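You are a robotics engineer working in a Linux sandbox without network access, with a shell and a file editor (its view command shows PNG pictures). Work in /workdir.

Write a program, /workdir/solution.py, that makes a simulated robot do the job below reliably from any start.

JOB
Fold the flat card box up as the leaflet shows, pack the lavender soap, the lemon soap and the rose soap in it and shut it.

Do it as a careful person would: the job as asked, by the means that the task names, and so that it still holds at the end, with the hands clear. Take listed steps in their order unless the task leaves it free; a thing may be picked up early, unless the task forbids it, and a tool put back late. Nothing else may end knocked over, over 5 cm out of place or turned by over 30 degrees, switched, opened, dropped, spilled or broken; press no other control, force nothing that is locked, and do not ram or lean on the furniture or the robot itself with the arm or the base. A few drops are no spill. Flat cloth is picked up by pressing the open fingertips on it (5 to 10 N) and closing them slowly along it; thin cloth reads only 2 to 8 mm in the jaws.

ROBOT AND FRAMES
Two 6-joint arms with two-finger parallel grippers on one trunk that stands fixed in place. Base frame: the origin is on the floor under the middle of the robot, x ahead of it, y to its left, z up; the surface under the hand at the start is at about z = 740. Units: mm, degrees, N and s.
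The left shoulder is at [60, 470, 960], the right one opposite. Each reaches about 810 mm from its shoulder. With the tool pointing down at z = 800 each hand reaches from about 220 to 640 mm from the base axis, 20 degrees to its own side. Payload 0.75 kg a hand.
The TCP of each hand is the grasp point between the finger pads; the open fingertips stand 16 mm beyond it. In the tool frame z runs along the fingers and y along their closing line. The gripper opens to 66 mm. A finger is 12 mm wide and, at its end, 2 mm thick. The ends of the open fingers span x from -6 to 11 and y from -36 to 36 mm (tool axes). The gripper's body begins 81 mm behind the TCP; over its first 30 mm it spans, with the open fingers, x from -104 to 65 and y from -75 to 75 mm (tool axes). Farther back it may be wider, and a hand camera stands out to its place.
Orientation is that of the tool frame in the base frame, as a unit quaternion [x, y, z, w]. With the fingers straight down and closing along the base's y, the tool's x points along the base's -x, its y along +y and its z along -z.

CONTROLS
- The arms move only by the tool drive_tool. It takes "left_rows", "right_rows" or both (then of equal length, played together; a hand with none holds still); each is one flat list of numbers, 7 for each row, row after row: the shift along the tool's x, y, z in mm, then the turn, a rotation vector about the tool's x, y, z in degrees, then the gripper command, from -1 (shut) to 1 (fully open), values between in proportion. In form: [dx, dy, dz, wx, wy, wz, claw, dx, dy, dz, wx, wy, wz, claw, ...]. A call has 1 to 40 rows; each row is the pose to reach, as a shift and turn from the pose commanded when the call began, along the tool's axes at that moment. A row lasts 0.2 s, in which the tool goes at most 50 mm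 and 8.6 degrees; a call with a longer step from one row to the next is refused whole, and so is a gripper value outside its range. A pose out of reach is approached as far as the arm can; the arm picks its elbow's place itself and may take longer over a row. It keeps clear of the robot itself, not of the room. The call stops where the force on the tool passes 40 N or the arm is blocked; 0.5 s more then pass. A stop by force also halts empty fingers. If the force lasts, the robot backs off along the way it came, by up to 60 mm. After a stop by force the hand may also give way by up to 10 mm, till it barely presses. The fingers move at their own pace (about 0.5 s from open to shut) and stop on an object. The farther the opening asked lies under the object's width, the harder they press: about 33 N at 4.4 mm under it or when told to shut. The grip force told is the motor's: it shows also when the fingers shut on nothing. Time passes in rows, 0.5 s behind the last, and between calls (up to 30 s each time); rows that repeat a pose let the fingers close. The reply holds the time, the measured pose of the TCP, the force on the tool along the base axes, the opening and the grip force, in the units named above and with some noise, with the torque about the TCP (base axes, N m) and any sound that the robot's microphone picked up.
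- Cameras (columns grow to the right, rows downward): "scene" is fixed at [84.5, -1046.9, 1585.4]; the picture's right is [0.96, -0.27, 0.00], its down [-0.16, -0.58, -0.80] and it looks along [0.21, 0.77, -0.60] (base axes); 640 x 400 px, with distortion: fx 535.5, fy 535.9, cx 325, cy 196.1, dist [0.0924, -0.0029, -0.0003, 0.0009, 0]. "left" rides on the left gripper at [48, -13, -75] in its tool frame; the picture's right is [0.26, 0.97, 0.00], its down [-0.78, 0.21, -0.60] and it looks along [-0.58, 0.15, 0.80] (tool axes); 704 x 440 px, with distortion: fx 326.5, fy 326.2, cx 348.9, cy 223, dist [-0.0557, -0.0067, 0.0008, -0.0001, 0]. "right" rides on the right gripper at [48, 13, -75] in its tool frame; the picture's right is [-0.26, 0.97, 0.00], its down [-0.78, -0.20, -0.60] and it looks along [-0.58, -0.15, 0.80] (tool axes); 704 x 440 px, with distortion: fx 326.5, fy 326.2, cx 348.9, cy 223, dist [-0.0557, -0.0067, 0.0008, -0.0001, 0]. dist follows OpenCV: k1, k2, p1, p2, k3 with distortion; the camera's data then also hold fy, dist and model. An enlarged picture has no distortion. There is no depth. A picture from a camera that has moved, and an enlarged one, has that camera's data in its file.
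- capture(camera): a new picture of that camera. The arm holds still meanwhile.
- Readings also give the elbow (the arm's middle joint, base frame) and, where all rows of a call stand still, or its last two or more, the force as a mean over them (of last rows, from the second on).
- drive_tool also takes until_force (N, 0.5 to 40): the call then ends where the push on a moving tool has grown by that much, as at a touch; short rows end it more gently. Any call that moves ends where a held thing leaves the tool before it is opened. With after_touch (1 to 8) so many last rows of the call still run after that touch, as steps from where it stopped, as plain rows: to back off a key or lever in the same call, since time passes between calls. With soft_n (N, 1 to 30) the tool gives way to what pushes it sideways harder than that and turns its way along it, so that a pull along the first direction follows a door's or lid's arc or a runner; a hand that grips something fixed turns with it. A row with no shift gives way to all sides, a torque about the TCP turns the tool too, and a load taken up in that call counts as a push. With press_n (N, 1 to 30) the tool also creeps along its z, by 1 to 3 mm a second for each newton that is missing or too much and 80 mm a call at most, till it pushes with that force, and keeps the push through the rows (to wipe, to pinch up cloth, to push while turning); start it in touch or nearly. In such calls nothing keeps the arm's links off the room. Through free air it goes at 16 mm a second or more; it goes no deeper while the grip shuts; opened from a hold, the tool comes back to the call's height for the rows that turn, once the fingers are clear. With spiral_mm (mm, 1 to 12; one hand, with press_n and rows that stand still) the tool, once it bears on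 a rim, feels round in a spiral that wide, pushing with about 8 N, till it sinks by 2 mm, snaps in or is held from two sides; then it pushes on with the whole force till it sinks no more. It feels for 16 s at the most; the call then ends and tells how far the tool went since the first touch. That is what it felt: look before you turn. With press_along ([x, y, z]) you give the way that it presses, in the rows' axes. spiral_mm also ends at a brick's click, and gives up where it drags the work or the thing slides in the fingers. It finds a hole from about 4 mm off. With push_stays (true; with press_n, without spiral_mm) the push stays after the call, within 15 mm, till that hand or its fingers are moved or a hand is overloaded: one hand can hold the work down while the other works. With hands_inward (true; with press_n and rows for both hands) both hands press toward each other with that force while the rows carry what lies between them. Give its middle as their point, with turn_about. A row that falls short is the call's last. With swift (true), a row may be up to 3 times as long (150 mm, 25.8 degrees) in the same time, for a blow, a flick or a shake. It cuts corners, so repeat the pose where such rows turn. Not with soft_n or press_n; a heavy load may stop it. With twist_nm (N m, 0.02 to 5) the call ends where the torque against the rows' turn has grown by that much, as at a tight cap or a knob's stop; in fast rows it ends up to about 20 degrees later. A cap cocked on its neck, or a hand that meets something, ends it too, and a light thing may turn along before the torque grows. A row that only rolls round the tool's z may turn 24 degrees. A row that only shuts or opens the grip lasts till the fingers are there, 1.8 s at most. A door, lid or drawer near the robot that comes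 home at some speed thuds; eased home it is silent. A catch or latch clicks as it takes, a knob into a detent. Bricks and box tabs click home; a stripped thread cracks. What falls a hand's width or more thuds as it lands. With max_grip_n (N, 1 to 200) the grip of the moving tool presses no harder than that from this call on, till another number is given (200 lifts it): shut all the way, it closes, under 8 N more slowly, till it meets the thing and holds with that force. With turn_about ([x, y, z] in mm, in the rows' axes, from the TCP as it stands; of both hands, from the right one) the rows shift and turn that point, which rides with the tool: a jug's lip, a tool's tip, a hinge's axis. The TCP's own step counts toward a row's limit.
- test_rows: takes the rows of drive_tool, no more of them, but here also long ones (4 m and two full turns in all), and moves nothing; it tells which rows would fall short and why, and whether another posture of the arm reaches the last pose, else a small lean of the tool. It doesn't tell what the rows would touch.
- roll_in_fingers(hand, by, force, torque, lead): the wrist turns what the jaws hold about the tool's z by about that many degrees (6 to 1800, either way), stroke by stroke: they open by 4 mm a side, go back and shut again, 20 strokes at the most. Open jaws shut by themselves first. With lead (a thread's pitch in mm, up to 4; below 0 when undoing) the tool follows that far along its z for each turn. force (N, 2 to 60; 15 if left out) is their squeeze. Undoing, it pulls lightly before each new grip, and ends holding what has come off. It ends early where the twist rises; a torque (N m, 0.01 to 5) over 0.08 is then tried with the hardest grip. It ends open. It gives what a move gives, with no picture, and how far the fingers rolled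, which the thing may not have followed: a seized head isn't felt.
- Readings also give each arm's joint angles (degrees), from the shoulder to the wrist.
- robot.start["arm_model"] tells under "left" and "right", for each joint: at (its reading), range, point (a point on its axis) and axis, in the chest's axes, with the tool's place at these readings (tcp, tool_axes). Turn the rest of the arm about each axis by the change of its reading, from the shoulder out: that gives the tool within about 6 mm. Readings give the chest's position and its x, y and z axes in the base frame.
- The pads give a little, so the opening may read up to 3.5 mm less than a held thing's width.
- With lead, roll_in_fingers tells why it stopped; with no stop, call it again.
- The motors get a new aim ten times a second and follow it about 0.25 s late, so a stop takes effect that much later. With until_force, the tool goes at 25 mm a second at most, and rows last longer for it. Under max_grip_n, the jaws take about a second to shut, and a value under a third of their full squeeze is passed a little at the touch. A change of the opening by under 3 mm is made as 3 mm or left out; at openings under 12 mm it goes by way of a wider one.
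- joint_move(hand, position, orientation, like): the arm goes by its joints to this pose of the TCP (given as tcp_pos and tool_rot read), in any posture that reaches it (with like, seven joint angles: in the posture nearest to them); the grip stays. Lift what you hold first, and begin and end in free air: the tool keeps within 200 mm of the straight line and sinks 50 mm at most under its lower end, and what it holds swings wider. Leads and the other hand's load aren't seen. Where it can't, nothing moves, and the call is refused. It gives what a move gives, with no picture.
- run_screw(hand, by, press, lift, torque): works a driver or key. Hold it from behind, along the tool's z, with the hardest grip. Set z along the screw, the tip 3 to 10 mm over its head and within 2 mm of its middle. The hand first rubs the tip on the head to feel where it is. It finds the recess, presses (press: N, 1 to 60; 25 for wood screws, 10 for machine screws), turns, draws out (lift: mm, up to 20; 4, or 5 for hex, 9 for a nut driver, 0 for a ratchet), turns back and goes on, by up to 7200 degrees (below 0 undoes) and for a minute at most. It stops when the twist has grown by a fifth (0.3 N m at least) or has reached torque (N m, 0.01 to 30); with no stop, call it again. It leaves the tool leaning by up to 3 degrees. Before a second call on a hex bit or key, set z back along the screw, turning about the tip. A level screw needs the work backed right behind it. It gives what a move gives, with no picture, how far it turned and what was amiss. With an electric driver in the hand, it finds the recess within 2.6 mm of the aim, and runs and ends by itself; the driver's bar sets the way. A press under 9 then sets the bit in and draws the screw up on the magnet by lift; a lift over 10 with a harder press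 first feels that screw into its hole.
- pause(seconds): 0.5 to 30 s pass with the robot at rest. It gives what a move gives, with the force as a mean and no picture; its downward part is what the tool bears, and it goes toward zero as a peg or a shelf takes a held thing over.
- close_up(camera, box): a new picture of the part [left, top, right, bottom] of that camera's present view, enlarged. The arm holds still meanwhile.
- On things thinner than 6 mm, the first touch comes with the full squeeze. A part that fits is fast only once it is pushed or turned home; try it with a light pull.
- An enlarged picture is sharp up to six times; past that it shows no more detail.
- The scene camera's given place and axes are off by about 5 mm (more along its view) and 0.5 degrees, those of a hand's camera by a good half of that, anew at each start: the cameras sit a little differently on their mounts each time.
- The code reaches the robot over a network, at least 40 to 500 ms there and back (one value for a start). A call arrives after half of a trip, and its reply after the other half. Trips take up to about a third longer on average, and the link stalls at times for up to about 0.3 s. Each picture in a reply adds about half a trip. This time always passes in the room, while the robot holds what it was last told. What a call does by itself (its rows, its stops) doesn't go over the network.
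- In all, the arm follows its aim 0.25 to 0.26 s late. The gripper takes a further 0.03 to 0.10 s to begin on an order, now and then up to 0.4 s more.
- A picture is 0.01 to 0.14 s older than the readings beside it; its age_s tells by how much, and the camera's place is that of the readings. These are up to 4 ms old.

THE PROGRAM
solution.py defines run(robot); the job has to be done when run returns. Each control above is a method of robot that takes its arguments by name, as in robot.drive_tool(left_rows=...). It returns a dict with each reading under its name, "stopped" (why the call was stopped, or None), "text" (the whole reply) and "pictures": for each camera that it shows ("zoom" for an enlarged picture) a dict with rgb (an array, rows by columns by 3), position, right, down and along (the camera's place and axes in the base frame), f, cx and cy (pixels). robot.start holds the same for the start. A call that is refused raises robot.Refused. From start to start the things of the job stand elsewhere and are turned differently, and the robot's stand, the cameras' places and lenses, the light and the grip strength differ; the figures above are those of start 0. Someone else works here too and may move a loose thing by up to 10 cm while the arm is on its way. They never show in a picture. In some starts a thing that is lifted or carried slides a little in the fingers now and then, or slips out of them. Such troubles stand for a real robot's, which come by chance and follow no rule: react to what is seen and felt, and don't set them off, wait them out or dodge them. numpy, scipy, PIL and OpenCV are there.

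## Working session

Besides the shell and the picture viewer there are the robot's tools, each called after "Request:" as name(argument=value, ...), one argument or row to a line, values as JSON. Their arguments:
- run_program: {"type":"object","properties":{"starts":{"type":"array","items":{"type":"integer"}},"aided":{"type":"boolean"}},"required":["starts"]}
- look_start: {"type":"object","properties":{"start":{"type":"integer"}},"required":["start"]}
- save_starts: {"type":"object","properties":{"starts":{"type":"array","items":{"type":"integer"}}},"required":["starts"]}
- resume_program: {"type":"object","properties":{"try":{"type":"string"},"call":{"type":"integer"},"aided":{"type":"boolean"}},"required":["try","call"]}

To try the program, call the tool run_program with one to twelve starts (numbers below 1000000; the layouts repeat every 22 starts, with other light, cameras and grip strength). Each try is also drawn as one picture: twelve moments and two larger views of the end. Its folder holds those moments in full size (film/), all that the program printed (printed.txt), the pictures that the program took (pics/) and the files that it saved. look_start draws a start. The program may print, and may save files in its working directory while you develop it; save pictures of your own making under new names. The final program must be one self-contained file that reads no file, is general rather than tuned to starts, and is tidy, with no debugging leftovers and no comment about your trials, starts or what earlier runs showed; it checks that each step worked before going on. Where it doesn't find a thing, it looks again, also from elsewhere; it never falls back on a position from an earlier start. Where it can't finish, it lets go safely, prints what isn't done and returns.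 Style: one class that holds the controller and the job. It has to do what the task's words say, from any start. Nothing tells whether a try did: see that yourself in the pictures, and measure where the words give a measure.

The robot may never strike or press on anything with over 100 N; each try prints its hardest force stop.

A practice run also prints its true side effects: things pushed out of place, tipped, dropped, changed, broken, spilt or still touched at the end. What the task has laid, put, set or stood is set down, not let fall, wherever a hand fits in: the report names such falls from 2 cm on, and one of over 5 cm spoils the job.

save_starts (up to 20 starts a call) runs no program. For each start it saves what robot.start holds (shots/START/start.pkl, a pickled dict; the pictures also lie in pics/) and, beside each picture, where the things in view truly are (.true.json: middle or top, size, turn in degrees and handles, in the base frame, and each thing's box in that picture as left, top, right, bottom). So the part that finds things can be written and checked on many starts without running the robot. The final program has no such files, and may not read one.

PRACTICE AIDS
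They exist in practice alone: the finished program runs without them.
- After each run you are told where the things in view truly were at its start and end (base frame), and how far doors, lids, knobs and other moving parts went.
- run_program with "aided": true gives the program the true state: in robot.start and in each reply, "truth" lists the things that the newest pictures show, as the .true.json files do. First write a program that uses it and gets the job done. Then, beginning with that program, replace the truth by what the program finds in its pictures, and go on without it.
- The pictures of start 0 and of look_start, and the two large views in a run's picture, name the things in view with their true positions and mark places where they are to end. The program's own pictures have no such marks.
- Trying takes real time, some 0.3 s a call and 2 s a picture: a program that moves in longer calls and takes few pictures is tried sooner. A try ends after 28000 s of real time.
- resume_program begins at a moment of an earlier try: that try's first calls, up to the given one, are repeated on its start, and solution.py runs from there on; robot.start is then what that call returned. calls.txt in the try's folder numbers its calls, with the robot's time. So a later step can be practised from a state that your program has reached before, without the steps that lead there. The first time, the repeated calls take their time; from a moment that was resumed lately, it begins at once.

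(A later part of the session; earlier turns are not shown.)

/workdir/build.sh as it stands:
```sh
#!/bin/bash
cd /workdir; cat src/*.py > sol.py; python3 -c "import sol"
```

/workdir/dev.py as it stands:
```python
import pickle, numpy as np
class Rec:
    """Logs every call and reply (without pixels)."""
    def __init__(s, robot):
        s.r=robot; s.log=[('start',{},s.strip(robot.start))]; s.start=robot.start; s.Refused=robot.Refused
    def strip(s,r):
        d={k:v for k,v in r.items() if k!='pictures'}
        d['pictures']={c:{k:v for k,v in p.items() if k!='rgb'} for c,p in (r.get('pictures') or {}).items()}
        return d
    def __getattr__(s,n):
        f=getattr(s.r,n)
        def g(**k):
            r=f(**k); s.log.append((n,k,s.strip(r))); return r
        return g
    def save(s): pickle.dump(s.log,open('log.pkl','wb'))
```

```bash
cd /workdir && cat src/4_plan.py; tail -32 runs/089_start231/calls.txt | cut -c1-300
```

```text
    # ------------------------------------------------------------------ choosing how to do a step

    def postures(self, hand, poses, gaps, forces, panels=None, tips=6):
        """For poses in the base frame: the true joint angles, those to command, and the margin that they leave."""
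        q = self.ik(hand, poses)
        margin = self.ease(q)
        commanded, good = q.copy(), margin > 0
        gaps, forces = np.broadcast_to(gaps, margin.shape), np.broadcast_to(forces, margin.shape + (3,))
        commanded[good] += self.yielding(hand, q[good], forces[good])
        margin[good] = np.min([margin[good], self.ease(commanded[good]) + 15, self.off_robot(hand, commanded[good]),
                               self.clearance(hand, q[good], gaps[good], panels, tips)], axis=0)
        return q, commanded - self.offset[hand], margin

    def card_room(self, box, **angles):
        """How far the card keeps from the robot's plate and the things on the table, and its floor from the edge."""
        points = self.rim(self.panel_frames(box, **angles))
        above = np.maximum(points[:, 2] - PLATE_TOP, PLATE_BOTTOM - points[:, 2] + box[2, 3] - TABLE + 4)
        plate = np.maximum(points[:, 0] - PLATE_FRONT, 4 * above)
        beside = np.where(points[:, 2] < box[2, 3] + 40, self.lookup(self.room, points), self.lookup(self.tall, points))
        borne = self.lookup(self.top, points) + 70 * (RIM_PANEL > 0)
        return min(plate.min(), beside.min() + 4, borne.min())

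    def presses(self, hand, box, spots, count, tilt=50):
        """Random poses within reach, the steepest first, in which shut fingers press on spots of the box's floor."""
        uniform, tries = self.random.uniform, 8 * count
        points = apply(box, [(x, y, CARD) for x, y in spots])[self.random.integers(len(spots), size=tries)]
        outward = heading(points - SHOULDER[hand])
        sway = uniform(-1, 1, tries) * uniform(60, 180, tries)
        poses = tip_at(points, pointing(outward + sway, uniform(0, tilt, tries), sway + uniform(-180, 180, tries)))
        poses = poses[self.ease(self.ik(hand, poses)) > 8][:count]
        return poses[poses[:, 2, 2].argsort()]

    def pressure(self, keys, pinch):
        """How hard one hand presses the card down while the other goes through keys; less once it was overloaded."""
        full = 18. if pinch else 22. if any(np.any(key.force) for key in keys) else 17.
        return max(full - 3 * self.overloads, 13.)

    @staticmethod
    def bracing(force, pressure, tip=0.):
        """The force with which one hand holds the card against the other's."""
        return np.multiply(force, [-1, -1, 0]) * (.9 if tip else .6) - (0 if tip else pressure) * UP

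    def holds(self, hand, box, spots, keys, moving):
        """Poses in which a hand may hold the card down during keys: poses, margins, true and commanded spheres."""
        poses = self.presses(hand, box, spots, 400) if spots else box @ self.wall_grips(FRONT)
        if box is self.box and hand in self.holding and self.pinching[hand] != bool(spots) and (not spots or min(
                np.linalg.norm(apply(inv(box) @ self.holding[hand], TIP)[:2] - spots, axis=1)) < 22):
            poses = np.concatenate([[self.holding[hand]], poses])
        force = box[:3, :3] @ self.bracing(max((key.force for key in keys), key=np.linalg.norm),
                                           self.pressure(keys, not spots))
        q, commanded, margin = self.postures(hand, poses, 0 if spots else 36, force, self.panel_frames(box),
                                             10 if spots else 14)
        for key in keys[::3]:
            panels = {name: frame for name, frame in self.panel_frames(box, **key.angles).items() if name in moving}
            good = margin > 0
            margin[good] = np.minimum(margin[good], self.clearance(hand, q[good], 0, panels, 10))
        good = margin > 0
        return (inv(box) @ poses[good], margin[good], self.spheres(hand, q[good], 0)[0],
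                self.spheres(hand, commanded[good], OPEN)[0])

    def key_margins(self, hand, box, poses, gaps, forces, panels):
        """The margins that keys leave; low fingertips need the bare table under them, and a hard push a bent elbow."""
        tips = apply(box @ poses, TIP)
        ground = np.minimum(self.lookup(self.room, tips) - gaps / 2 - 8, self.lookup(self.top, tips) + 5)
        q, commanded, margins = self.postures(hand, box @ poses, gaps, forces @ box[:3, :3].T, panels)
        loaded = (commanded + self.offset[hand] - q)[..., 1] < -.55
        margins = np.minimum(margins, np.where(loaded, np.maximum((q[..., 2] - 22) / 4.5, 4.1), np.inf))
        return q, commanded, np.minimum(margins, np.maximum(ground, tips[..., 2] - box[2, 3] - BOARD)).min(1)

    def best_plan(self, box, step, enough=10.):
        """The first way of doing a step that leaves enough margin, or else the widest."""
        best, options = Plan(), step.options
        card = min(self.card_room(box, **key.angles) for key in options[0][0][::2])
        still = {name: frame for name, frame in self.panel_frames(box).items() if name not in step.moving}
        poses, gaps, forces = (np.array([[key[i] for key in keys] for keys, _ in options]) for i in range(3))
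        for hand in sorted(HANDS, key=lambda hand: hand in self.holding) if card > 0 else ():
            q = self.ik(hand, box @ poses)
            reached = np.flatnonzero((self.ease(q).min(1) > best.margin) & (abs(np.diff(q, axis=1)).max((1, 2)) < 120))
            for some in (slice(3, None, 9), slice(None)):
                q, commanded, margins = self.key_margins(hand, box, poses[reached, some], gaps[reached, some],
                                                         forces[reached, some], still)
                reached, q, commanded, margins = (a[margins > best.margin] for a in (reached, q, commanded, margins))
            margins, known = np.minimum(margins, min(card, enough)), {}
            for i in np.argsort(-margins, kind='stable')[:40]:
                keys, spots = options[reached[i]]
                held = [key for key in keys if key.held]
                if margins[i] <= best.margin:
                    break
                if not held:
                    best = Plan(margins[i], hand, keys, hinges=step.hinges)
                    break
                if str(spots) not in known:
                    known[str(spots)] = self.holds(OTHER[hand], box, spots, held, step.moving)
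                holds, room, true, pressed = known[str(spots)]
                own, forced = self.spheres(hand, q[i], gaps[reached[i]])[0], self.spheres(hand, commanded[i], OPEN)[0]
                live = np.arange(len(holds))
                room = np.minimum(room, margins[i])
                for k in sorted(range(len(held)), key=lambda k: (len(held) - k - 1) % 5):
                    room[live] = np.min([room[live], self.between(true[live], own[k]) - 6,
                                         self.between(pressed[live], forced[k], links_only=True)], axis=0)
                    live = live[room[live] > best.margin]
                if len(live):
                    pick = live[room[live].argmax()]
                    best = Plan(room[pick], hand, keys, holds[pick], not spots, step.hinges)
            if best.margin >= enough:
                break
        return best

    def any_plan(self, box, steps):
        """A plan for the first of some steps that leaves enough margin, or else for the widest."""
        best = Plan()
        for step in steps:
            if best.margin < 10:
                best = max(best, self.best_plan(box, step), key=lambda plan: plan.margin)
        return best

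    # ------------------------------------------------------------------ working on the card

    def press(self, hand, pose, force):
        """Sets shut fingers down in a pose given in the box's frame, and presses."""
        pose = self.box @ pose
        self.travel(hand, Way(shift(0, 0, 25) @ pose, 0))
        self.move({hand: [Way(shift(0, 0, 3) @ pose, 0)]})
        self.move({hand: [Way(pose, 0, -2 * UP), Way(pose, 0, -force * UP)]}, speed=15)
        self.holding[hand], self.pinching[hand] = pose, False

    def pinch(self, hand, pose):
        """Takes an upright wall from above, in a pose given in the box's frame."""
        pose = self.box @ pose
        self.travel(hand, Way(shift(0, 0, 50) @ pose, 36))
        self.move({hand: [Way(pose, 36), Way(pose, 0), Way(pose, 0)]}, max_grip_n=200)
        self.holding[hand], self.pinching[hand] = pose, True
        self.check_grip(hand, (SINGLE[0], DOUBLE[1]))

    def check_grip(self, hand, wanted):
        if not wanted[0] < self.reply[hand + '_opening'] < wanted[1]:
            raise Trouble(f'the {hand} hand does not hold the card as it should')

    def let_go(self, *hands):
        """Takes hands that hold the card off it."""
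        for hand in hands or HANDS:
            if self.holding.pop(hand, None) is not None:
                self.watched = False
                pose, (gap, rise) = self.tool(hand), (30, 50) if self.pinching[hand] else (0, 25)
                self.move({hand: [Way(pose, 0), Way(pose, gap), Way(shift(0, 0, rise) @ pose, gap)]})

    def touch_floor(self, hand):
        """The joints' readings with the fingertips resting on the box's floor."""
        poses = self.presses(hand, self.box, [(30, 0), (30, 50), (-30, 50)], 400, tilt=35)
        margin = self.postures(hand, poses, 0, np.zeros(3), tips=10)[2] - 200 * poses[:, 2, 2]
        self.press(hand, inv(self.box) @ poses[margin.argmax()], force=6)
        joints = self.joints[hand]
        self.let_go()
        self.park(hand)
        return joints

    def spare_arm(self, hand, way, before):
        """Fits a waypoint to an outstretched arm.

        Its friction reads as a force, so it may push less; and its shoulder cannot rise under load,
        so the tool tilts a little and the elbow lifts instead."""
        tip, q = apply(way.pose, TIP), self.ik(hand, way.pose)
        pivot, shares = shift(*tip) @ rz(heading(tip - SHOULDER[hand])), np.linspace(.5, 1, 21)
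        readings = np.outer(shares, way.force) + min(21, 1000 / q[2]) * pivot[:3, 0] - 5 * UP
        way = way._replace(force=way.force * shares[np.linalg.norm(readings, axis=1) < 31].max(initial=.5))
        if not self.yielding(hand, q, way.force)[1] < -.4:
            return way
        tilts = np.linspace(-4, 4, 161)
        poses = pivot @ ry(tilts) @ inv(pivot) @ way.pose
        q = self.ik(hand, poses)
        rise = np.maximum(self.ik(hand, before)[1] - q[:, 1], 0)
        return way._replace(pose=poses[(abs(tilts) + np.where(self.ease(q) > 0, 20 * rise, 999)).argmin()])

    def follow(self, hand, keys):
        """Takes a hand through keys, making up for its lag by more force, while the other braces the card."""
        other, turn, extra, pending, braces = OTHER[hand], self.box[:3, :3], 0., [], []
        self.watched, pressure = False, self.pressure(keys, self.pinching[other])
        for key, following in zip(keys, keys[1:] + [None]):
            if not key.speed:
                self.read(self.robot.pause(seconds=5))
                continue
            if not key.held and other in self.holding:
                self.let_go(other)
                self.park(other)
            track = np.zeros(3) if key.track is None else turn @ key.track
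            pending.append(self.spare_arm(hand, Way(self.box @ key.pose, key.gap, turn @ key.force + extra * track),
                                          pending[-1].pose if pending else self.fk(hand, self.wanted(hand))))
            if other in self.holding:
                pivot = self.box @ shift(0, np.sign(key.tip) * PANELS['front wall'].hinge[1], 0)
                braces.append(Way(pivot @ rx(-key.tip) @ inv(pivot) @ self.holding[other], 0,
                                  self.bracing(pending[-1].force, pressure, key.tip)))
            if (key.track is None and not key.grip and following
                    and (following.speed, following.squeeze) == (key.speed, key.squeeze)):
                continue
            self.move({hand: pending, other: braces} if braces else {hand: pending}, key.speed, max_grip_n=key.squeeze)
            if key.grip:
                self.check_grip(hand, key.grip)
            self.angles.update(key.angles)
            if key.track is not None:
                q, tip = self.wanted(hand), apply(pending[-1].pose, TIP)
                give = (apply(self.fk(hand, q + self.yielding(hand, q, track)), TIP) - tip) @ track
                lag = (tip - apply(self.tool(hand), TIP)) @ track
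                extra = np.clip(extra + .8 * lag / give, -2, 8)
                if lag > key.jam:
                    raise Jam('the card is jammed')
            self.note(hand, key, extra)
            pending, braces = [], []

    def note(self, hand, key, extra):
        pass

    def perform(self, plan):
        """Lets one hand hold the card, makes sure of its place, and takes the other through the plan's keys."""
        other, planned, self.doubtful = OTHER[plan.hand], self.box, plan.hinges
        self.let_go(plan.hand)
        if plan.hold is None:
            self.let_go(other)
            self.park(other)
        elif other not in self.holding or abs(self.holding[other] - self.box @ plan.hold).max() > .01:
            self.let_go(other)
            if min(self.apart(other, np.array([self.wanted(other), self.ik(other, self.box @ plan.hold)]), OPEN)) < 60:
                self.park(*HANDS if self.tool(other)[2, 3] > self.tool(plan.hand)[2, 3] else [plan.hand])
            if plan.pinch:
                self.pinch(other, plan.hold)
            else:
                self.press(other, plan.hold, self.pressure(plan.keys, False))
        if not self.watched:
            self.look(plan.hand)
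        if np.linalg.norm(to_vector(inv(planned) @ self.box) * [1, 1, 1, 2, 2, 2]) > 14:
            raise Trouble('the box has left its place')
        self.travel(plan.hand, Way(self.box @ plan.keys[0].pose, plan.keys[0].gap))
        self.follow(plan.hand, plan.keys)

    def view_from(self, hand, points, judge=None, **limits):
        """Takes a free hand to where its camera sees points well, and takes a picture."""
        q, share = self.viewpoints(hand, points, **limits)
        if not len(q):
            raise Trouble('there is no place to look from')
        merit = share - np.linalg.norm((q - self.wanted(hand)) * [2, 2, 1.5, 1, 1, 1], axis=1) / 1200
        if judge:
            merit += judge((self.fk(hand, q) @ self.mount[hand])[:, :3, 3])
        self.travel(hand, Way(self.fk(hand, q[merit.argmax()]), OPEN))
        return self.capture(hand)

    def guess_angles(self, view, hinges):
        """The angles of some hinges at which the box covers the most card and the least table in a view."""
        evidence = view.card[::2, ::2].astype(int) - view.table[::2, ::2]

        def merit(angles):
            covered = np.zeros(evidence.shape, np.uint8)
            for name, frame in self.panel_frames(**angles).items():
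                corners = self.project(view.lens, view.pose, apply(frame, LOCAL[name]))
                cv2.fillPoly(covered, [np.round(corners * 8).astype(np.int32)], 1, shift=4)
            return evidence[covered > 0].sum() - sum(abs(angles[name] - self.angles[name]) for name in hinges) / 4

        ranges = [range(-40 * (name in EARS), 105, 4 * len(hinges)) for name in hinges]
        return max((dict(zip(hinges, angles)) for angles in product(*ranges)), key=merit)

    def locate(self, view, hinges=(), least=50):
        """Corrects the box's pose and some hinges from a view, if so many samples agree; returns how many do."""
        leeway, expected = [15, 15, .3, .1, .1, 4], {name: self.angles[name] for name in hinges}
        fits = [self.fit_card([view], self.box, leeway, guess, (10, 6, 4, 3))
                for guess in [expected] + [self.guess_angles(view, hinges)] * bool(hinges)]
        likely = max(fits, key=lambda fit: fit[2])[1]
        self.angles.update(likely)
        found = self.find_card([view], heading(self.box[:3, 0]) + np.arange(-30, 31, 3))[0]
        fits += [self.fit_card([view], box, leeway, likely) for box in (self.box, found)]
        box, angles, agreeing = max(fits, key=lambda fit: fit[2])
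        self.note_fit(fits)
        if agreeing >= least:
            self.box = shift(*box[:2, 3], self.box[2, 3]) @ rz(heading(box[:3, 0]))
        self.angles.update(angles if agreeing >= least else expected)
        return agreeing

    def note_fit(self, fits):
        pass

    def look(self, hand, *hinges):
        """Looks at the card with a free hand, and measures its place and the angles of some hinges."""
        def telling(eyes):
            """A wall is best seen from within and the shut lid from behind: then the edge stands against the table."""
            merit = -sum(np.exp(-np.linalg.norm(eyes - view.pose[:3, 3], axis=1) / 80) for view in views) / 2
            if not hinges:
                return merit
            local = apply(inv(self.panel_frames()[hinges[-1]]), eyes) - [LENGTH[hinges[-1]], 0, 0]
            best = -140 if hinges[-1] == 'lid' and self.angles['lid'] > 70 else 28
            return merit - np.maximum(abs(heading(local[:, ::2]) - best) - 14, 0) / 40

        views, most = [], 0
        for enough in (90, 70, 50, 50):
            points = self.outer_rim()
            if hinges:
                own = np.isin(RIM_PANEL, [NAMES.index(name) for name in CHAINS.get(hinges[0], hinges)])
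                points = np.vstack([points[::2], *(self.rim(self.panel_frames(**{hinges[0]: angle}))[own][::5]
                                                   for angle in (0, self.angles[hinges[0]]))])
            views.append(self.view_from(hand, points, telling))
            most = max(most, self.locate(views[-1], hinges, max(most, 50)))
            if most >= enough:
                self.looker, self.watched = hand, OTHER[hand] in self.holding
                return
            if most < 50 and OTHER[hand] not in self.holding:
                self.park(hand)
                box, score = self.find_card([self.capture('scene')], heading(self.box[:3, 0]) + np.arange(-60, 61, 4))
                self.box = box if score > .25 else self.box
        raise Trouble('the box is not to be seen')
238 725.1 s drive_tool
239 725.4 s capture
240 758.1 s drive_tool
241 760.9 s drive_tool
242 761.2 s capture
243 764.5 s drive_tool
244 764.8 s capture
245 768.3 s drive_tool
246 768.6 s capture
247 801.9 s drive_tool
248 804.5 s drive_tool
249 804.8 s capture
250 808.2 s drive_tool
251 808.4 s capture
252 811.7 s drive_tool
253 812.0 s capture
254 815.7 s drive_tool
255 816.0 s capture
256 819.3 s drive_tool
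257 819.6 s capture
258 852.8 s drive_tool
259 855.6 s drive_tool
260 856.0 s capture
261 859.3 s drive_tool
262 859.7 s capture
263 865.0 s drive_tool
264 865.4 s capture
265 871.1 s drive_tool
266 871.4 s capture
267 875.1 s drive_tool
268 875.5 s capture
269 909.0 s drive_tool
```

```bash
cd /workdir; cat runs/087_start203/printed.txt | cut -c1-260 | head -120; ls; cat final.sh
```

```text
600.9 ('left', [367.6, 55.5, 807.1], [-0.1, 0.0, -5.1], 5.1, 30.2) ('right', [405.5, -87.5, 762.0], [-1.3, -1.5, 0.5], 2.0, 0.0) None
[53.3, 41.7, 0.0, 75.6, 0.3, 61.1, -112.2] [41.2, 46.5, 0.0, 78.3, 21.6, 55.1, 123.6] [0.992, 0.128, 0.004, 0.013] [0.728, 0.669, 0.021, -0.152]
602.4 ('left', [367.7, 55.3, 807.9], [-0.5, 0.3, -4.8], 4.8, 30.2) ('right', [405.8, -87.3, 761.9], [0.7, 1.2, 1.4], 2.0, 0.0) None
605.5 ('left', [370.5, 52.3, 808.4], [5.4, -7.7, -3.4], 10.0, 38.2) ('right', [405.6, -87.4, 761.7], [-0.1, 1.2, -0.3], 1.2, 0.0) None
606.7 ('left', [371.5, 50.9, 808.4], [2.7, -4.2, 1.0], 5.1, 38.2) ('right', [405.6, -87.5, 761.6], [0.9, 1.3, -0.3], 1.6, 0.0) None
607.8 ('left', [372.3, 49.5, 808.0], [0.0, 0.0, 3.4], 3.4, 38.2) ('right', [405.6, -87.5, 761.6], [1.7, 1.0, 0.9], 2.2, 0.0) None
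609.0 ('left', [372.6, 48.9, 802.0], [1.4, -0.8, 3.6], 3.9, 38.2) ('right', [405.5, -87.6, 761.5], [-0.7, 1.3, -0.1], 1.5, 0.0) None
610.1 ('left', [372.7, 49.1, 795.9], [1.3, -0.6, 2.1], 2.5, 38.2) ('right', [405.5, -87.6, 761.5], [0.5, 1.2, -0.3], 1.3, 0.0) None
611.3 ('left', [372.6, 49.1, 790.0], [0.5, -0.6, 2.4], 2.5, 38.2) ('right', [405.4, -87.6, 761.4], [-0.1, 0.0, 0.3], 0.3, 0.0) None
__pycache__
ang.py
body.py
body_chk.py
build.sh
cal.py
cal1.pkl
cal1.py
cal2.py
cal3.py
cal4.py
cal5.py
ctl.py
dev.py
devj.py
devrun.py
dry.py
dry2.py
dryjob.py
drysave.py
drysoap.py
ds.py
ed.py
ex.sh
exp.py
exp_front.py
exp_shut.py
feas.py
final.sh
flat.py
fmap.py
fmax.py
fr.py
fr2.py
head.txt
kfit.py
kin.py
last.sh
ld.py
lg.sh
map.png
mp.py
mp2.py
old_drag.txt
old_flap.txt
ov.py
pics
r.sh
remap.py
runs
sc.py
sd.py
se.py
se2.py
shots
sides.py
soapev.py
soapt.py
sol.py
sol_084.py
sol_085.py
sol_088.py
solution.py
src
src_before_job
st.py
start0
sumr.py
tips.py
tools.py
tq.py
tt.py
v
wr.py
#!/bin/bash
cd /workdir; ./build.sh
python3 - <<'PY'
import re
s=open('sol.py').read()
s=re.sub(r"    def note\(self, hand, key, extra\):\n        pass\n\n","",s)
s=re.sub(r"    def note_fit\(self, fits\):\n        pass\n\n","",s)
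s=re.sub(r" *self\.note(_fit)?\(.*\)\n","",s)
assert 'note' not in s
s=re.sub(r"\n{4,}","\n\n\n",s)
open('solution.py','w').write(s)
PY
python3 -c "import solution" && wc -l solution.py && awk 'length>120{print FNR": "$0}' solution.py
```

```bash
cd /workdir && awk '$2>480 && $2<640' runs/089_start231/calls.txt; ls runs/089_start231/pics | tail -50; sed -n 1,140p src/1_geo.py
```

```text
158 482.7 s drive_tool
159 485.5 s drive_tool
160 488.2 s drive_tool
161 488.5 s capture
162 494.2 s drive_tool
163 495.4 s drive_tool
164 498.1 s drive_tool
165 502.1 s drive_tool
166 502.4 s capture
167 508.8 s drive_tool
168 510.4 s drive_tool
169 511.5 s drive_tool
170 513.9 s drive_tool
171 516.4 s drive_tool
172 518.0 s drive_tool
173 520.0 s drive_tool
174 522.4 s drive_tool
175 523.9 s drive_tool
176 525.7 s drive_tool
177 527.8 s drive_tool
178 529.2 s drive_tool
179 530.4 s drive_tool
180 531.5 s drive_tool
181 532.8 s drive_tool
182 533.7 s drive_tool
183 539.5 s pause
184 543.5 s drive_tool
185 545.9 s drive_tool
186 546.1 s capture
187 552.8 s drive_tool
188 558.2 s drive_tool
189 559.6 s drive_tool
190 560.8 s drive_tool
191 562.2 s drive_tool
192 563.4 s drive_tool
193 566.3 s drive_tool
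194 568.5 s drive_tool
195 570.3 s drive_tool
196 571.3 s joint_move
197 576.1 s drive_tool
198 577.1 s joint_move
199 580.3 s drive_tool
200 583.7 s drive_tool
201 584.1 s capture
202 587.5 s drive_tool
203 587.7 s capture
204 590.9 s drive_tool
205 591.3 s capture
206 594.9 s drive_tool
207 595.2 s capture
208 598.7 s drive_tool
209 599.0 s capture
210 602.9 s drive_tool
211 603.2 s capture
212 608.9 s drive_tool
213 609.1 s capture
214 615.1 s drive_tool
215 615.4 s capture
216 618.7 s drive_tool
217 618.9 s capture
218 622.3 s drive_tool
219 622.6 s capture
220 626.2 s drive_tool
221 626.5 s capture
222 630.2 s drive_tool
223 630.5 s capture
224 636.0 s drive_tool
225 636.3 s capture
253_scene.json
253_scene.png
255_right.json
255_right.png
257_scene.json
257_scene.png
259_right.json
259_right.png
261_scene.json
261_scene.png
263_right.json
263_right.png
265_scene.json
265_scene.png
267_right.json
267_right.png
271_right.json
271_right.png
273_right.json
273_right.png
277_right.json
277_right.png
279_right.json
279_right.png
283_right.json
283_right.png
285_scene.json
285_scene.png
287_right.json
287_right.png
290_right.json
290_right.png
293_scene.json
293_scene.png
295_right.json
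295_right.png
297_scene.json
297_scene.png
299_right.json
299_right.png
302_right.json
302_right.png
305_scene.json
305_scene.png
307_right.json
307_right.png
309_scene.json
309_scene.png
311_right.json
311_right.png
"""Folds a flat card box as its leaflet shows, packs three soaps in it and shuts it.

Poses are 4 x 4 matrices in mm, angles are in degrees. The box's own frame lies under the middle
of its floor, with y toward the front wall and z up.
"""
import heapq
import re
from collections import namedtuple
from contextlib import suppress
from functools import partial
from itertools import product

import cv2
import numpy as np
from scipy.ndimage import distance_transform_edt, label, map_coordinates
from scipy.optimize import least_squares
from scipy.spatial.transform import Rotation


def rotation(axis, degrees):
    c, s = np.cos(np.radians(degrees)), np.sin(np.radians(degrees))
    i, j = (axis + 1) % 3, (axis + 2) % 3
    m = np.zeros(np.shape(degrees) + (4, 4))
    m[..., 3, 3] = m[..., axis, axis] = 1
    m[..., i, i] = m[..., j, j] = c
    m[..., j, i], m[..., i, j] = s, -s
    return m


def rx(degrees):
    return rotation(0, degrees)


def ry(degrees):
    return rotation(1, degrees)


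def rz(degrees):
    return rotation(2, degrees)


def shift(x, y, z):
    m = np.eye(4)
    m[:3, 3] = x, y, z
    return m


inv = np.linalg.inv


def apply(pose, points):
    return np.asarray(points, float) @ np.swapaxes(pose[..., :3, :3], -1, -2) + (
        pose[..., None, :3, 3] if np.ndim(points) > 1 else pose[..., :3, 3])


def unit(v):
    return v / (np.linalg.norm(v, axis=-1, keepdims=True) + 1e-9)


def to_vector(pose):
    """A pose as shift and rotation vector."""
    return np.r_[pose[:3, 3], Rotation.from_matrix(pose[:3, :3]).as_rotvec(degrees=True)]


def to_pose(vector):
    pose = shift(*vector[:3])
    pose[:3, :3] = cv2.Rodrigues(np.radians(vector[3:6]))[0]
    return pose


def blend(a, b, t):
    return a @ to_pose(t * to_vector(inv(a) @ b))


def heading(v):
    return np.degrees(np.arctan2(v[..., 1], v[..., 0]))


def pointing(azimuth, tilt, roll):
    """The tool's orientation when it points down, tilted toward an azimuth."""
    return rz(azimuth) @ ry(180 - tilt) @ rz(roll)


def distance_map(blocked):
    """Each square's distance from the blocked ones, below zero among them."""
    return (distance_transform_edt(~blocked) - distance_transform_edt(blocked)) * CELL


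def solid(blocked):
    """The blocked squares without specks and slivers."""
    return blocked & (distance_map(distance_map(blocked) < -17) < 25)


def largest(blocked):
    """The largest connected patch of blocked squares."""
    patches = label(blocked)[0]
    return blocked & (patches == np.bincount(patches[blocked], minlength=1).argmax())


# The arms.
HANDS = ('left', 'right')
OTHER = {'left': 'right', 'right': 'left'}
SIGN = {'left': -1, 'right': 1}
SHOULDER = {'left': np.array([60, 470, 960.]), 'right': np.array([60, -470, 960.])}
UPPER_ARM, FOREARM, WRIST = (59.55, 0, 300), 300, 199.7
JOINT_MIN = np.array([-175, -104, 2, -175, -105, -175.])
JOINT_MAX = np.array([175, 70, 178, 175, 126, 175.])
JOINT_FRICTION = np.array([.23, .75, .55, .2, .2, .4])      # degrees by which a joint trails
JOINT_STIFFNESS = np.array([1.33, 4.3, 3.7, 1.05, 1.25, .5])  # N m per degree
PLATE_FRONT, PLATE_BOTTOM, PLATE_TOP = 171, 773, 833        # the plate that carries the arms
TIP = np.array([2.5, 0, 16.])                               # between the fingertips, tool frame
OPEN = 66.

# Spheres (x, y, z, radius) that fill a finger and the rest of a hand, in the tool frame.
FINGER = np.array([(2.5, 1.5, 12, 4), (-.5, 3.5, 5, 4.5), (5.5, 3.5, 5, 4.5), (-3, 6, -5, 6), (7, 6, -5, 6),
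                   (-6, 9, -16, 8), (9, 9, -16, 8), (-10, 12, -28, 10), (12, 12, -28, 10),
                   (-14, 15, -42, 12), (15, 15, -42, 12), (-17, 16, -58, 13), (17, 16, -58, 13)])
PALM = np.array([(x, y, -90, 18) for x in (-7, 7) for y in (-61, -37, -12, 12, 37, 61)]
                + [(55, -13, -86, 18), (55, 13, -86, 18), (32, 0, -103, 22), (-92, 0, -118, 35),
                   (-52, 0, -122, 24), (-4, -14, -115, 33), (-4, 14, -115, 33)])
CUFF = np.array([(0, 0, z, 38) for z in (-152, -180, -205)])
FINGERS = np.stack([FINGER, FINGER * [1, -1, 1, 1]], 1).reshape(-1, 4)
SLEEVE = np.array([(0, 0, z, 36) for z in range(0, FOREARM, 45)])      # in the forearm's frame
ARM = np.array([(0, 0, 190, 42), (0, 0, 245, 42), (0, 0, 300, 42)])     # in the upper arm's frame
RADII = np.vstack([FINGERS, PALM, CUFF, SLEEVE, ARM])[:, 3]

# The table, and a map of it in small squares.
TABLE, TALLEST, CELL = 740., 280., 5.
MAP = np.stack(np.meshgrid(np.arange(-100, 900, CELL), np.arange(-800, 800, CELL), TABLE, indexing='ij'), -1)[:, :, 0]

# The card: each panel with its parent, its hinge's middle, the heading from the hinge to the
# panel's far edge, and its outline, all as they lie in the flat blank.
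CARD = 3.
Panel = namedtuple('Panel', 'parent hinge heading outline')


def both_halves(half):
    return half + [(-x, y) for x, y in reversed(half)]
```

```bash
cd /workdir && cat devj.py | head -90; ls runs/083_start179 runs/083_start18*; cat fmax.py | head -30
```

```text
from sol import *
import sol, pickle, time, traceback
from dev import Rec
np.set_printoptions(precision=1,suppress=True,linewidth=200)
def short(k): return ''.join(w[0] for w in k.split())
TRUE={'side+':'left side','side-':'right side','front ear+':'left front ear','front ear-':'right front ear','back ear+':'left back ear','back ear-':'right back ear','front wall':'front wall','wall top':'wall top','inner wall':'inner wall','back wall':'back wall','lid':'lid','wing+':'left lid wing','wing-':'right lid wing','flap':'lid flap'}
class Dev(BoxPacker):
    squint=np.eye(4)
    calls=0
    def n(s): return s.calls+len(s.robot.log)-1
    def check(s,name):
        d={k:v for k,v in s.__dict__.items() if k not in('robot','reply')}; d['calls']=s.n(); pickle.dump(d,open(f'{name}.pkl','wb')); print('checkpoint',name,'call',s.n(),'t',s.reply['time_s'])
    @classmethod
    def restore(c,robot,f):
        s=c.__new__(c); s.__dict__.update(pickle.load(open('/workdir/runs/'+f+'.pkl','rb'))); s.robot=robot; s.reply=robot.start; [s.__dict__.setdefault(k,{}) for k in('soaps','packed')]; s.__dict__.setdefault('pinching',dict.fromkeys(HANDS,False)); s.__dict__.setdefault('unsure',set()); s.scene0=s.__dict__.get('scene0'); [s.__dict__.setdefault(k,v) for k,v in dict(looker='left',load=None,again=0,squint=np.eye(4)).items()]; return s
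    def show(s,r,tag=''):
        t={x['name'].replace('flat card box','').strip():x for x in r.get('truth',[])}; b=t.get('',{})
        s.true={k:v['now'] for k,v in t.items() if 'now' in v}
        if t: print('  truth',tag,b.get('centre'),b.get('yaw'),b.get('tilt'),{short(k):round(v) for k,v in s.true.items() if abs(v)>.9})
        return t
    def zoom(s,p=(0,0,30),w=450,tag=''):
        cam=s.scene0; C=s.camera_pose(cam); P=apply(s.box,p); u=s.project(s.lens(cam),C,P); r=w/2/apply(inv(C),P)[2]*cam['f']; u=np.clip(u,[r,r*.62],[640-r,400-r*.62])
        return s.show(s.robot.close_up(camera='scene',box=[int(u[0]-r),int(u[1]-r*.62),int(u[0]+r),int(u[1]+r*.62)]),tag)
    def adopt(s):
        for k,v in TRUE.items():
            if v in s.true: s.angles[k]=s.true[v]
    def pose(s): return np.r_[s.box[:3,3],heading(s.box[:3,0])]
    def tip(s,h,tip=TIP): return apply(inv(s.box)@s.tool(h),tip)
    def read(s,r):
        BoxPacker.read(s,r)
        odd=[k for k in r if not k.startswith(('left_','right_','chest','time','text','pictures','stopped','truth','arm_model')) and 'allow a turn' not in k and 'stops so far' not in k]
        if r['stopped'] or odd: print('  !',r['time_s'],r['stopped'],{k:r[k] for k in odd})
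    def savemap(s):
        im=np.zeros(MAP.shape[:2]+(3,),np.uint8); im[s.room>0]=(90,160,90); im[s.tall<0]=255; im[s.footprint(s.box)]=(130,180,220); cv2.imwrite('map.png',cv2.resize(im[::-1,::-1],None,fx=2,fy=2,interpolation=0))
def session(robot,f,ck=None):
    robot=Rec(robot); t0=time.time()
    if ck: j=Dev.restore(robot,ck)
    else: j=Dev(robot); j.scene0={k:v for k,v in robot.start['pictures']['scene'].items() if k!='rgb'}
    try: f(j)
    except Exception: print(traceback.format_exc()[-700:])
    finally: robot.save(); print('end t',j.reply['time_s'],'real',round(time.time()-t0))
def note(s,hand,key,extra):
    d=apply(inv(s.box)@s.tool(hand),TIP)-apply(key.pose,TIP)
    print('   ',{k[:7]:round(v) for k,v in key.angles.items()},'err',d,'extra %.1f'%extra,'F',np.array(s.reply[hand+'_contact_force'])@s.box[:3,:3],'hold',apply(inv(s.box)@s.tool(OTHER[hand]),TIP))
    if getattr(s,'watch',None) and key.angles and int(list(key.angles.values())[0]) in s.watch[2]: s.zoom(*s.watch[:2])
Dev.note=note
def upright(j,h,x,y):
    p=apply(j.box,[x,y,CARD]); return inv(j.box)@tip_at(p,pointing(heading(p-SHOULDER[h]),0,0))
def descr(j,p):
    print('plan',round(p.margin,1),p.hand,'hold',apply(p.hold,TIP),'tilt %.0f'%np.degrees(np.arccos(-p.hold[2,2])),'q',j.ik(p.hand,j.box@p.keys[len(p.keys)//2].pose),j.ik(OTHER[p.hand],j.box@p.hold))
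def why(j,box,keys,moving):
    poses,gaps,forces=(np.array(c) for c in list(zip(*keys))[:3]); still={n:f for n,f in j.panel_frames(box).items() if n not in moving}
    for h in HANDS:
        q=j.ik(h,box@poses); c=q+j.yielding(h,q,forces@box[:3,:3].T); I=lambda a:np.nan_to_num(a,nan=-99).round().astype(int)
        print(h,'ease',I(j.ease(q)),'\n  robot',I(np.minimum(j.off_robot(h,q),j.off_robot(h,c))),'\n  env',I(j.clearance(h,q,gaps,None,6)),'\n  panels',I(j.clearance(h,q,gaps,still,6)),q[4])
def near_zoom(s,hand,P,w=90):
    lens,size=s.optics[hand]; u=s.project(lens,s.tool(hand)@s.mount[hand],P); u=np.clip(u,[w,w*.62],[size[0]-w,size[1]-w*.62])
    return s.show(s.robot.close_up(camera=hand,box=[int(u[0]-w),int(u[1]-w*.62),int(u[0]+w),int(u[1]+w*.62)]))
Dev.near_zoom=near_zoom
def ang(s,name):
    r=s.robot.close_up(camera='scene',box=s.zbox(apply(s.panel_frames()[name],[20,0,0]),260))
    t={x['name'].replace('flat card box','').strip():x for x in r.get('truth',[])}; return t.get(TRUE[name],{}).get('now'),t.get('',{}).get('tilt')
def zbox(s,P,w):
    cam=s.scene0; C=s.camera_pose(cam); u=s.project(s.lens(cam),C,P); r=w/2/apply(inv(C),P)[2]*cam['f']; u=np.clip(u,[r,r*.62],[640-r,400-r*.62]); return [int(u[0]-r),int(u[1]-r*.62),int(u[0]+r),int(u[1]+r*.62)]
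Dev.ang=ang; Dev.zbox=zbox
def truth(s,tag='',p=(0,0,30),w=520):
    t=s.zoom(p,w,tag); print('   model',s.pose(),{short(k)+k[-1]:round(v) for k,v in s.angles.items() if abs(v)>.9},'t',s.reply['time_s']); return t
Dev.truth=truth

def brief(s,hand,key,extra):
    if key.track is None: return
    d=apply(inv(s.box)@s.tool(hand),TIP)-apply(key.pose,TIP)
    print(' %d:%.0f/%.0f/%.0f'%(list(key.angles.values())[-1],-d@key.track,extra,np.linalg.norm(s.reply[hand+'_contact_force'])),end='')
Dev.brief=brief; Dev.full=note; Dev.note=brief
_carry,_slide=Dev.carry,Dev.slide
def carry(s,h,g,goal): print('carry',h,goal[:2,3],heading(goal[:3,0])); _carry(s,h,g,goal)
def slide(s,h,g,goal): print('slide',h,goal[:2,3]); _slide(s,h,g,goal); print(' slid to',s.pose())
Dev.carry,Dev.slide=carry,slide
_drag=Dev.drag
def drag(s,h,hold,w,f): r=_drag(s,h,hold,w,f); print('drag',h,w,'->',r,'tilt %.0f'%np.degrees(np.arccos(-hold[2,2]))); return r
Dev.drag=drag
def soaps(s,p=(60,150,30),w=700):
    import sys
    so=sys.stdout; sys.stdout=open('/dev/null','w'); t=s.zoom(p,w); sys.stdout=so
    print('   true',{k.split()[0]:(v['centre'],v['yaw'],v.get('tilt')) for k,v in t.items() if 'soap' in k},'\n   seen',{k:np.r_[v[:3,3],heading(v[:3,0])] for k,v in {**s.soaps,**{k:s.box@v for k,v in s.packed.items()}}.items()},'t',s.reply['time_s'])
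Dev.soaps_truth=soaps
def quiet_truth(s,p=(0,60,40),w=400):
    import sys
    so=sys.stdout; sys.stdout=open('/dev/null','w'); s.zoom(p,w); sys.stdout=so; return s.true
def tr(s,names,**k):
runs/083_start179:
1.pkl
10.pkl
11.pkl
12.pkl
13.pkl
14.pkl
15.pkl
2.pkl
3.pkl
4.pkl
5.pkl
6.pkl
7.pkl
8.pkl
9.pkl
calls.txt
film
film.png
log.pkl
log.txt
map.png
pics
printed.txt
solution.py

runs/083_start181:
1.pkl
10.pkl
11.pkl
12.pkl
13.pkl
14.pkl
15.pkl
2.pkl
3.pkl
4.pkl
5.pkl
6.pkl
7.pkl
8.pkl
9.pkl
calls.txt
film
film.png
log.pkl
log.txt
map.png
pics
printed.txt
solution.py

runs/083_start182:
1.pkl
10.pkl
11.pkl
12.pkl
13.pkl
14.pkl
15.pkl
2.pkl
3.pkl
4.pkl
5.pkl
6.pkl
7.pkl
8.pkl
9.pkl
calls.txt
film
film.png
log.pkl
log.txt
map.png
pics
printed.txt
solution.py

runs/083_start183:
calls.txt
film
film.png
log.pkl
log.txt
pics
printed.txt
solution.py

runs/083_start185:
1.pkl
10.pkl
11.pkl
12.pkl
13.pkl
14.pkl
15.pkl
2.pkl
3.pkl
4.pkl
5.pkl
6.pkl
7.pkl
8.pkl
9.pkl
calls.txt
film
film.png
log.pkl
log.txt
map.png
pics
printed.txt
solution.py

runs/083_start186:
1.pkl
10.pkl
11.pkl
12.pkl
13.pkl
14.pkl
15.pkl
2.pkl
3.pkl
4.pkl
5.pkl
6.pkl
7.pkl
8.pkl
9.pkl
calls.txt
film
film.png
log.pkl
log.txt
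map.png
pics
printed.txt
solution.py

runs/083_start187:
1.pkl
10.pkl
11.pkl
12.pkl
13.pkl
14.pkl
15.pkl
2.pkl
3.pkl
4.pkl
5.pkl
6.pkl
7.pkl
8.pkl
9.pkl
calls.txt
film
film.png
log.pkl
log.txt
map.png
pics
printed.txt
solution.py

runs/083_start188:
1.pkl
10.pkl
11.pkl
12.pkl
13.pkl
14.pkl
15.pkl
2.pkl
3.pkl
4.pkl
5.pkl
6.pkl
7.pkl
8.pkl
9.pkl
calls.txt
film
film.png
log.pkl
log.txt
map.png
pics
printed.txt
solution.py
import pickle,sys,re,glob,os,numpy as np
np.set_printoptions(precision=0,suppress=True,linewidth=200)
from sol import *
rows=[]
for d in sorted(glob.glob('runs/'+sys.argv[1]+'_*')):
    log=pickle.load(open(d+'/log.pkl','rb')); cks=[int(m) for m in re.findall(r'checkpoint \d+ call (\d+)',open(d+'/printed.txt').read())]
    best={}
    for i,(n,k,r) in enumerate(log):
        if 'left_tcp_pos' not in r: continue
        for h in HANDS:
            F=np.array(r[h+'_contact_force']); P=np.array(r[h+'_tcp_pos']); R=rz(heading(P-SHOULDER[h]))[:3,:3]; st=int(np.searchsorted(cks,i))
            q3=r[h+'_joint angles'][3]; rows.append((q3,*(F@R),P[2]))
            if np.linalg.norm(F)>max(float(sys.argv[2]),best.get((st,h),(0,))[0]): best[st,h]=np.linalg.norm(F),F@R,q3
    print(d[-3:],'; '.join('%d%s %.0f %s q%.0f'%(st,h[0],*v) for (st,h),v in best.items()))
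R=np.array(rows); air=R[R[:,4]>850]
for a in range(20,160,15):
    m=(air[:,0]>=a)&(air[:,0]<a+15)
    if m.any(): print(a,m.sum(),np.percentile(air[m,1],[2,98]),np.percentile(air[m,3],[2,98]))
```

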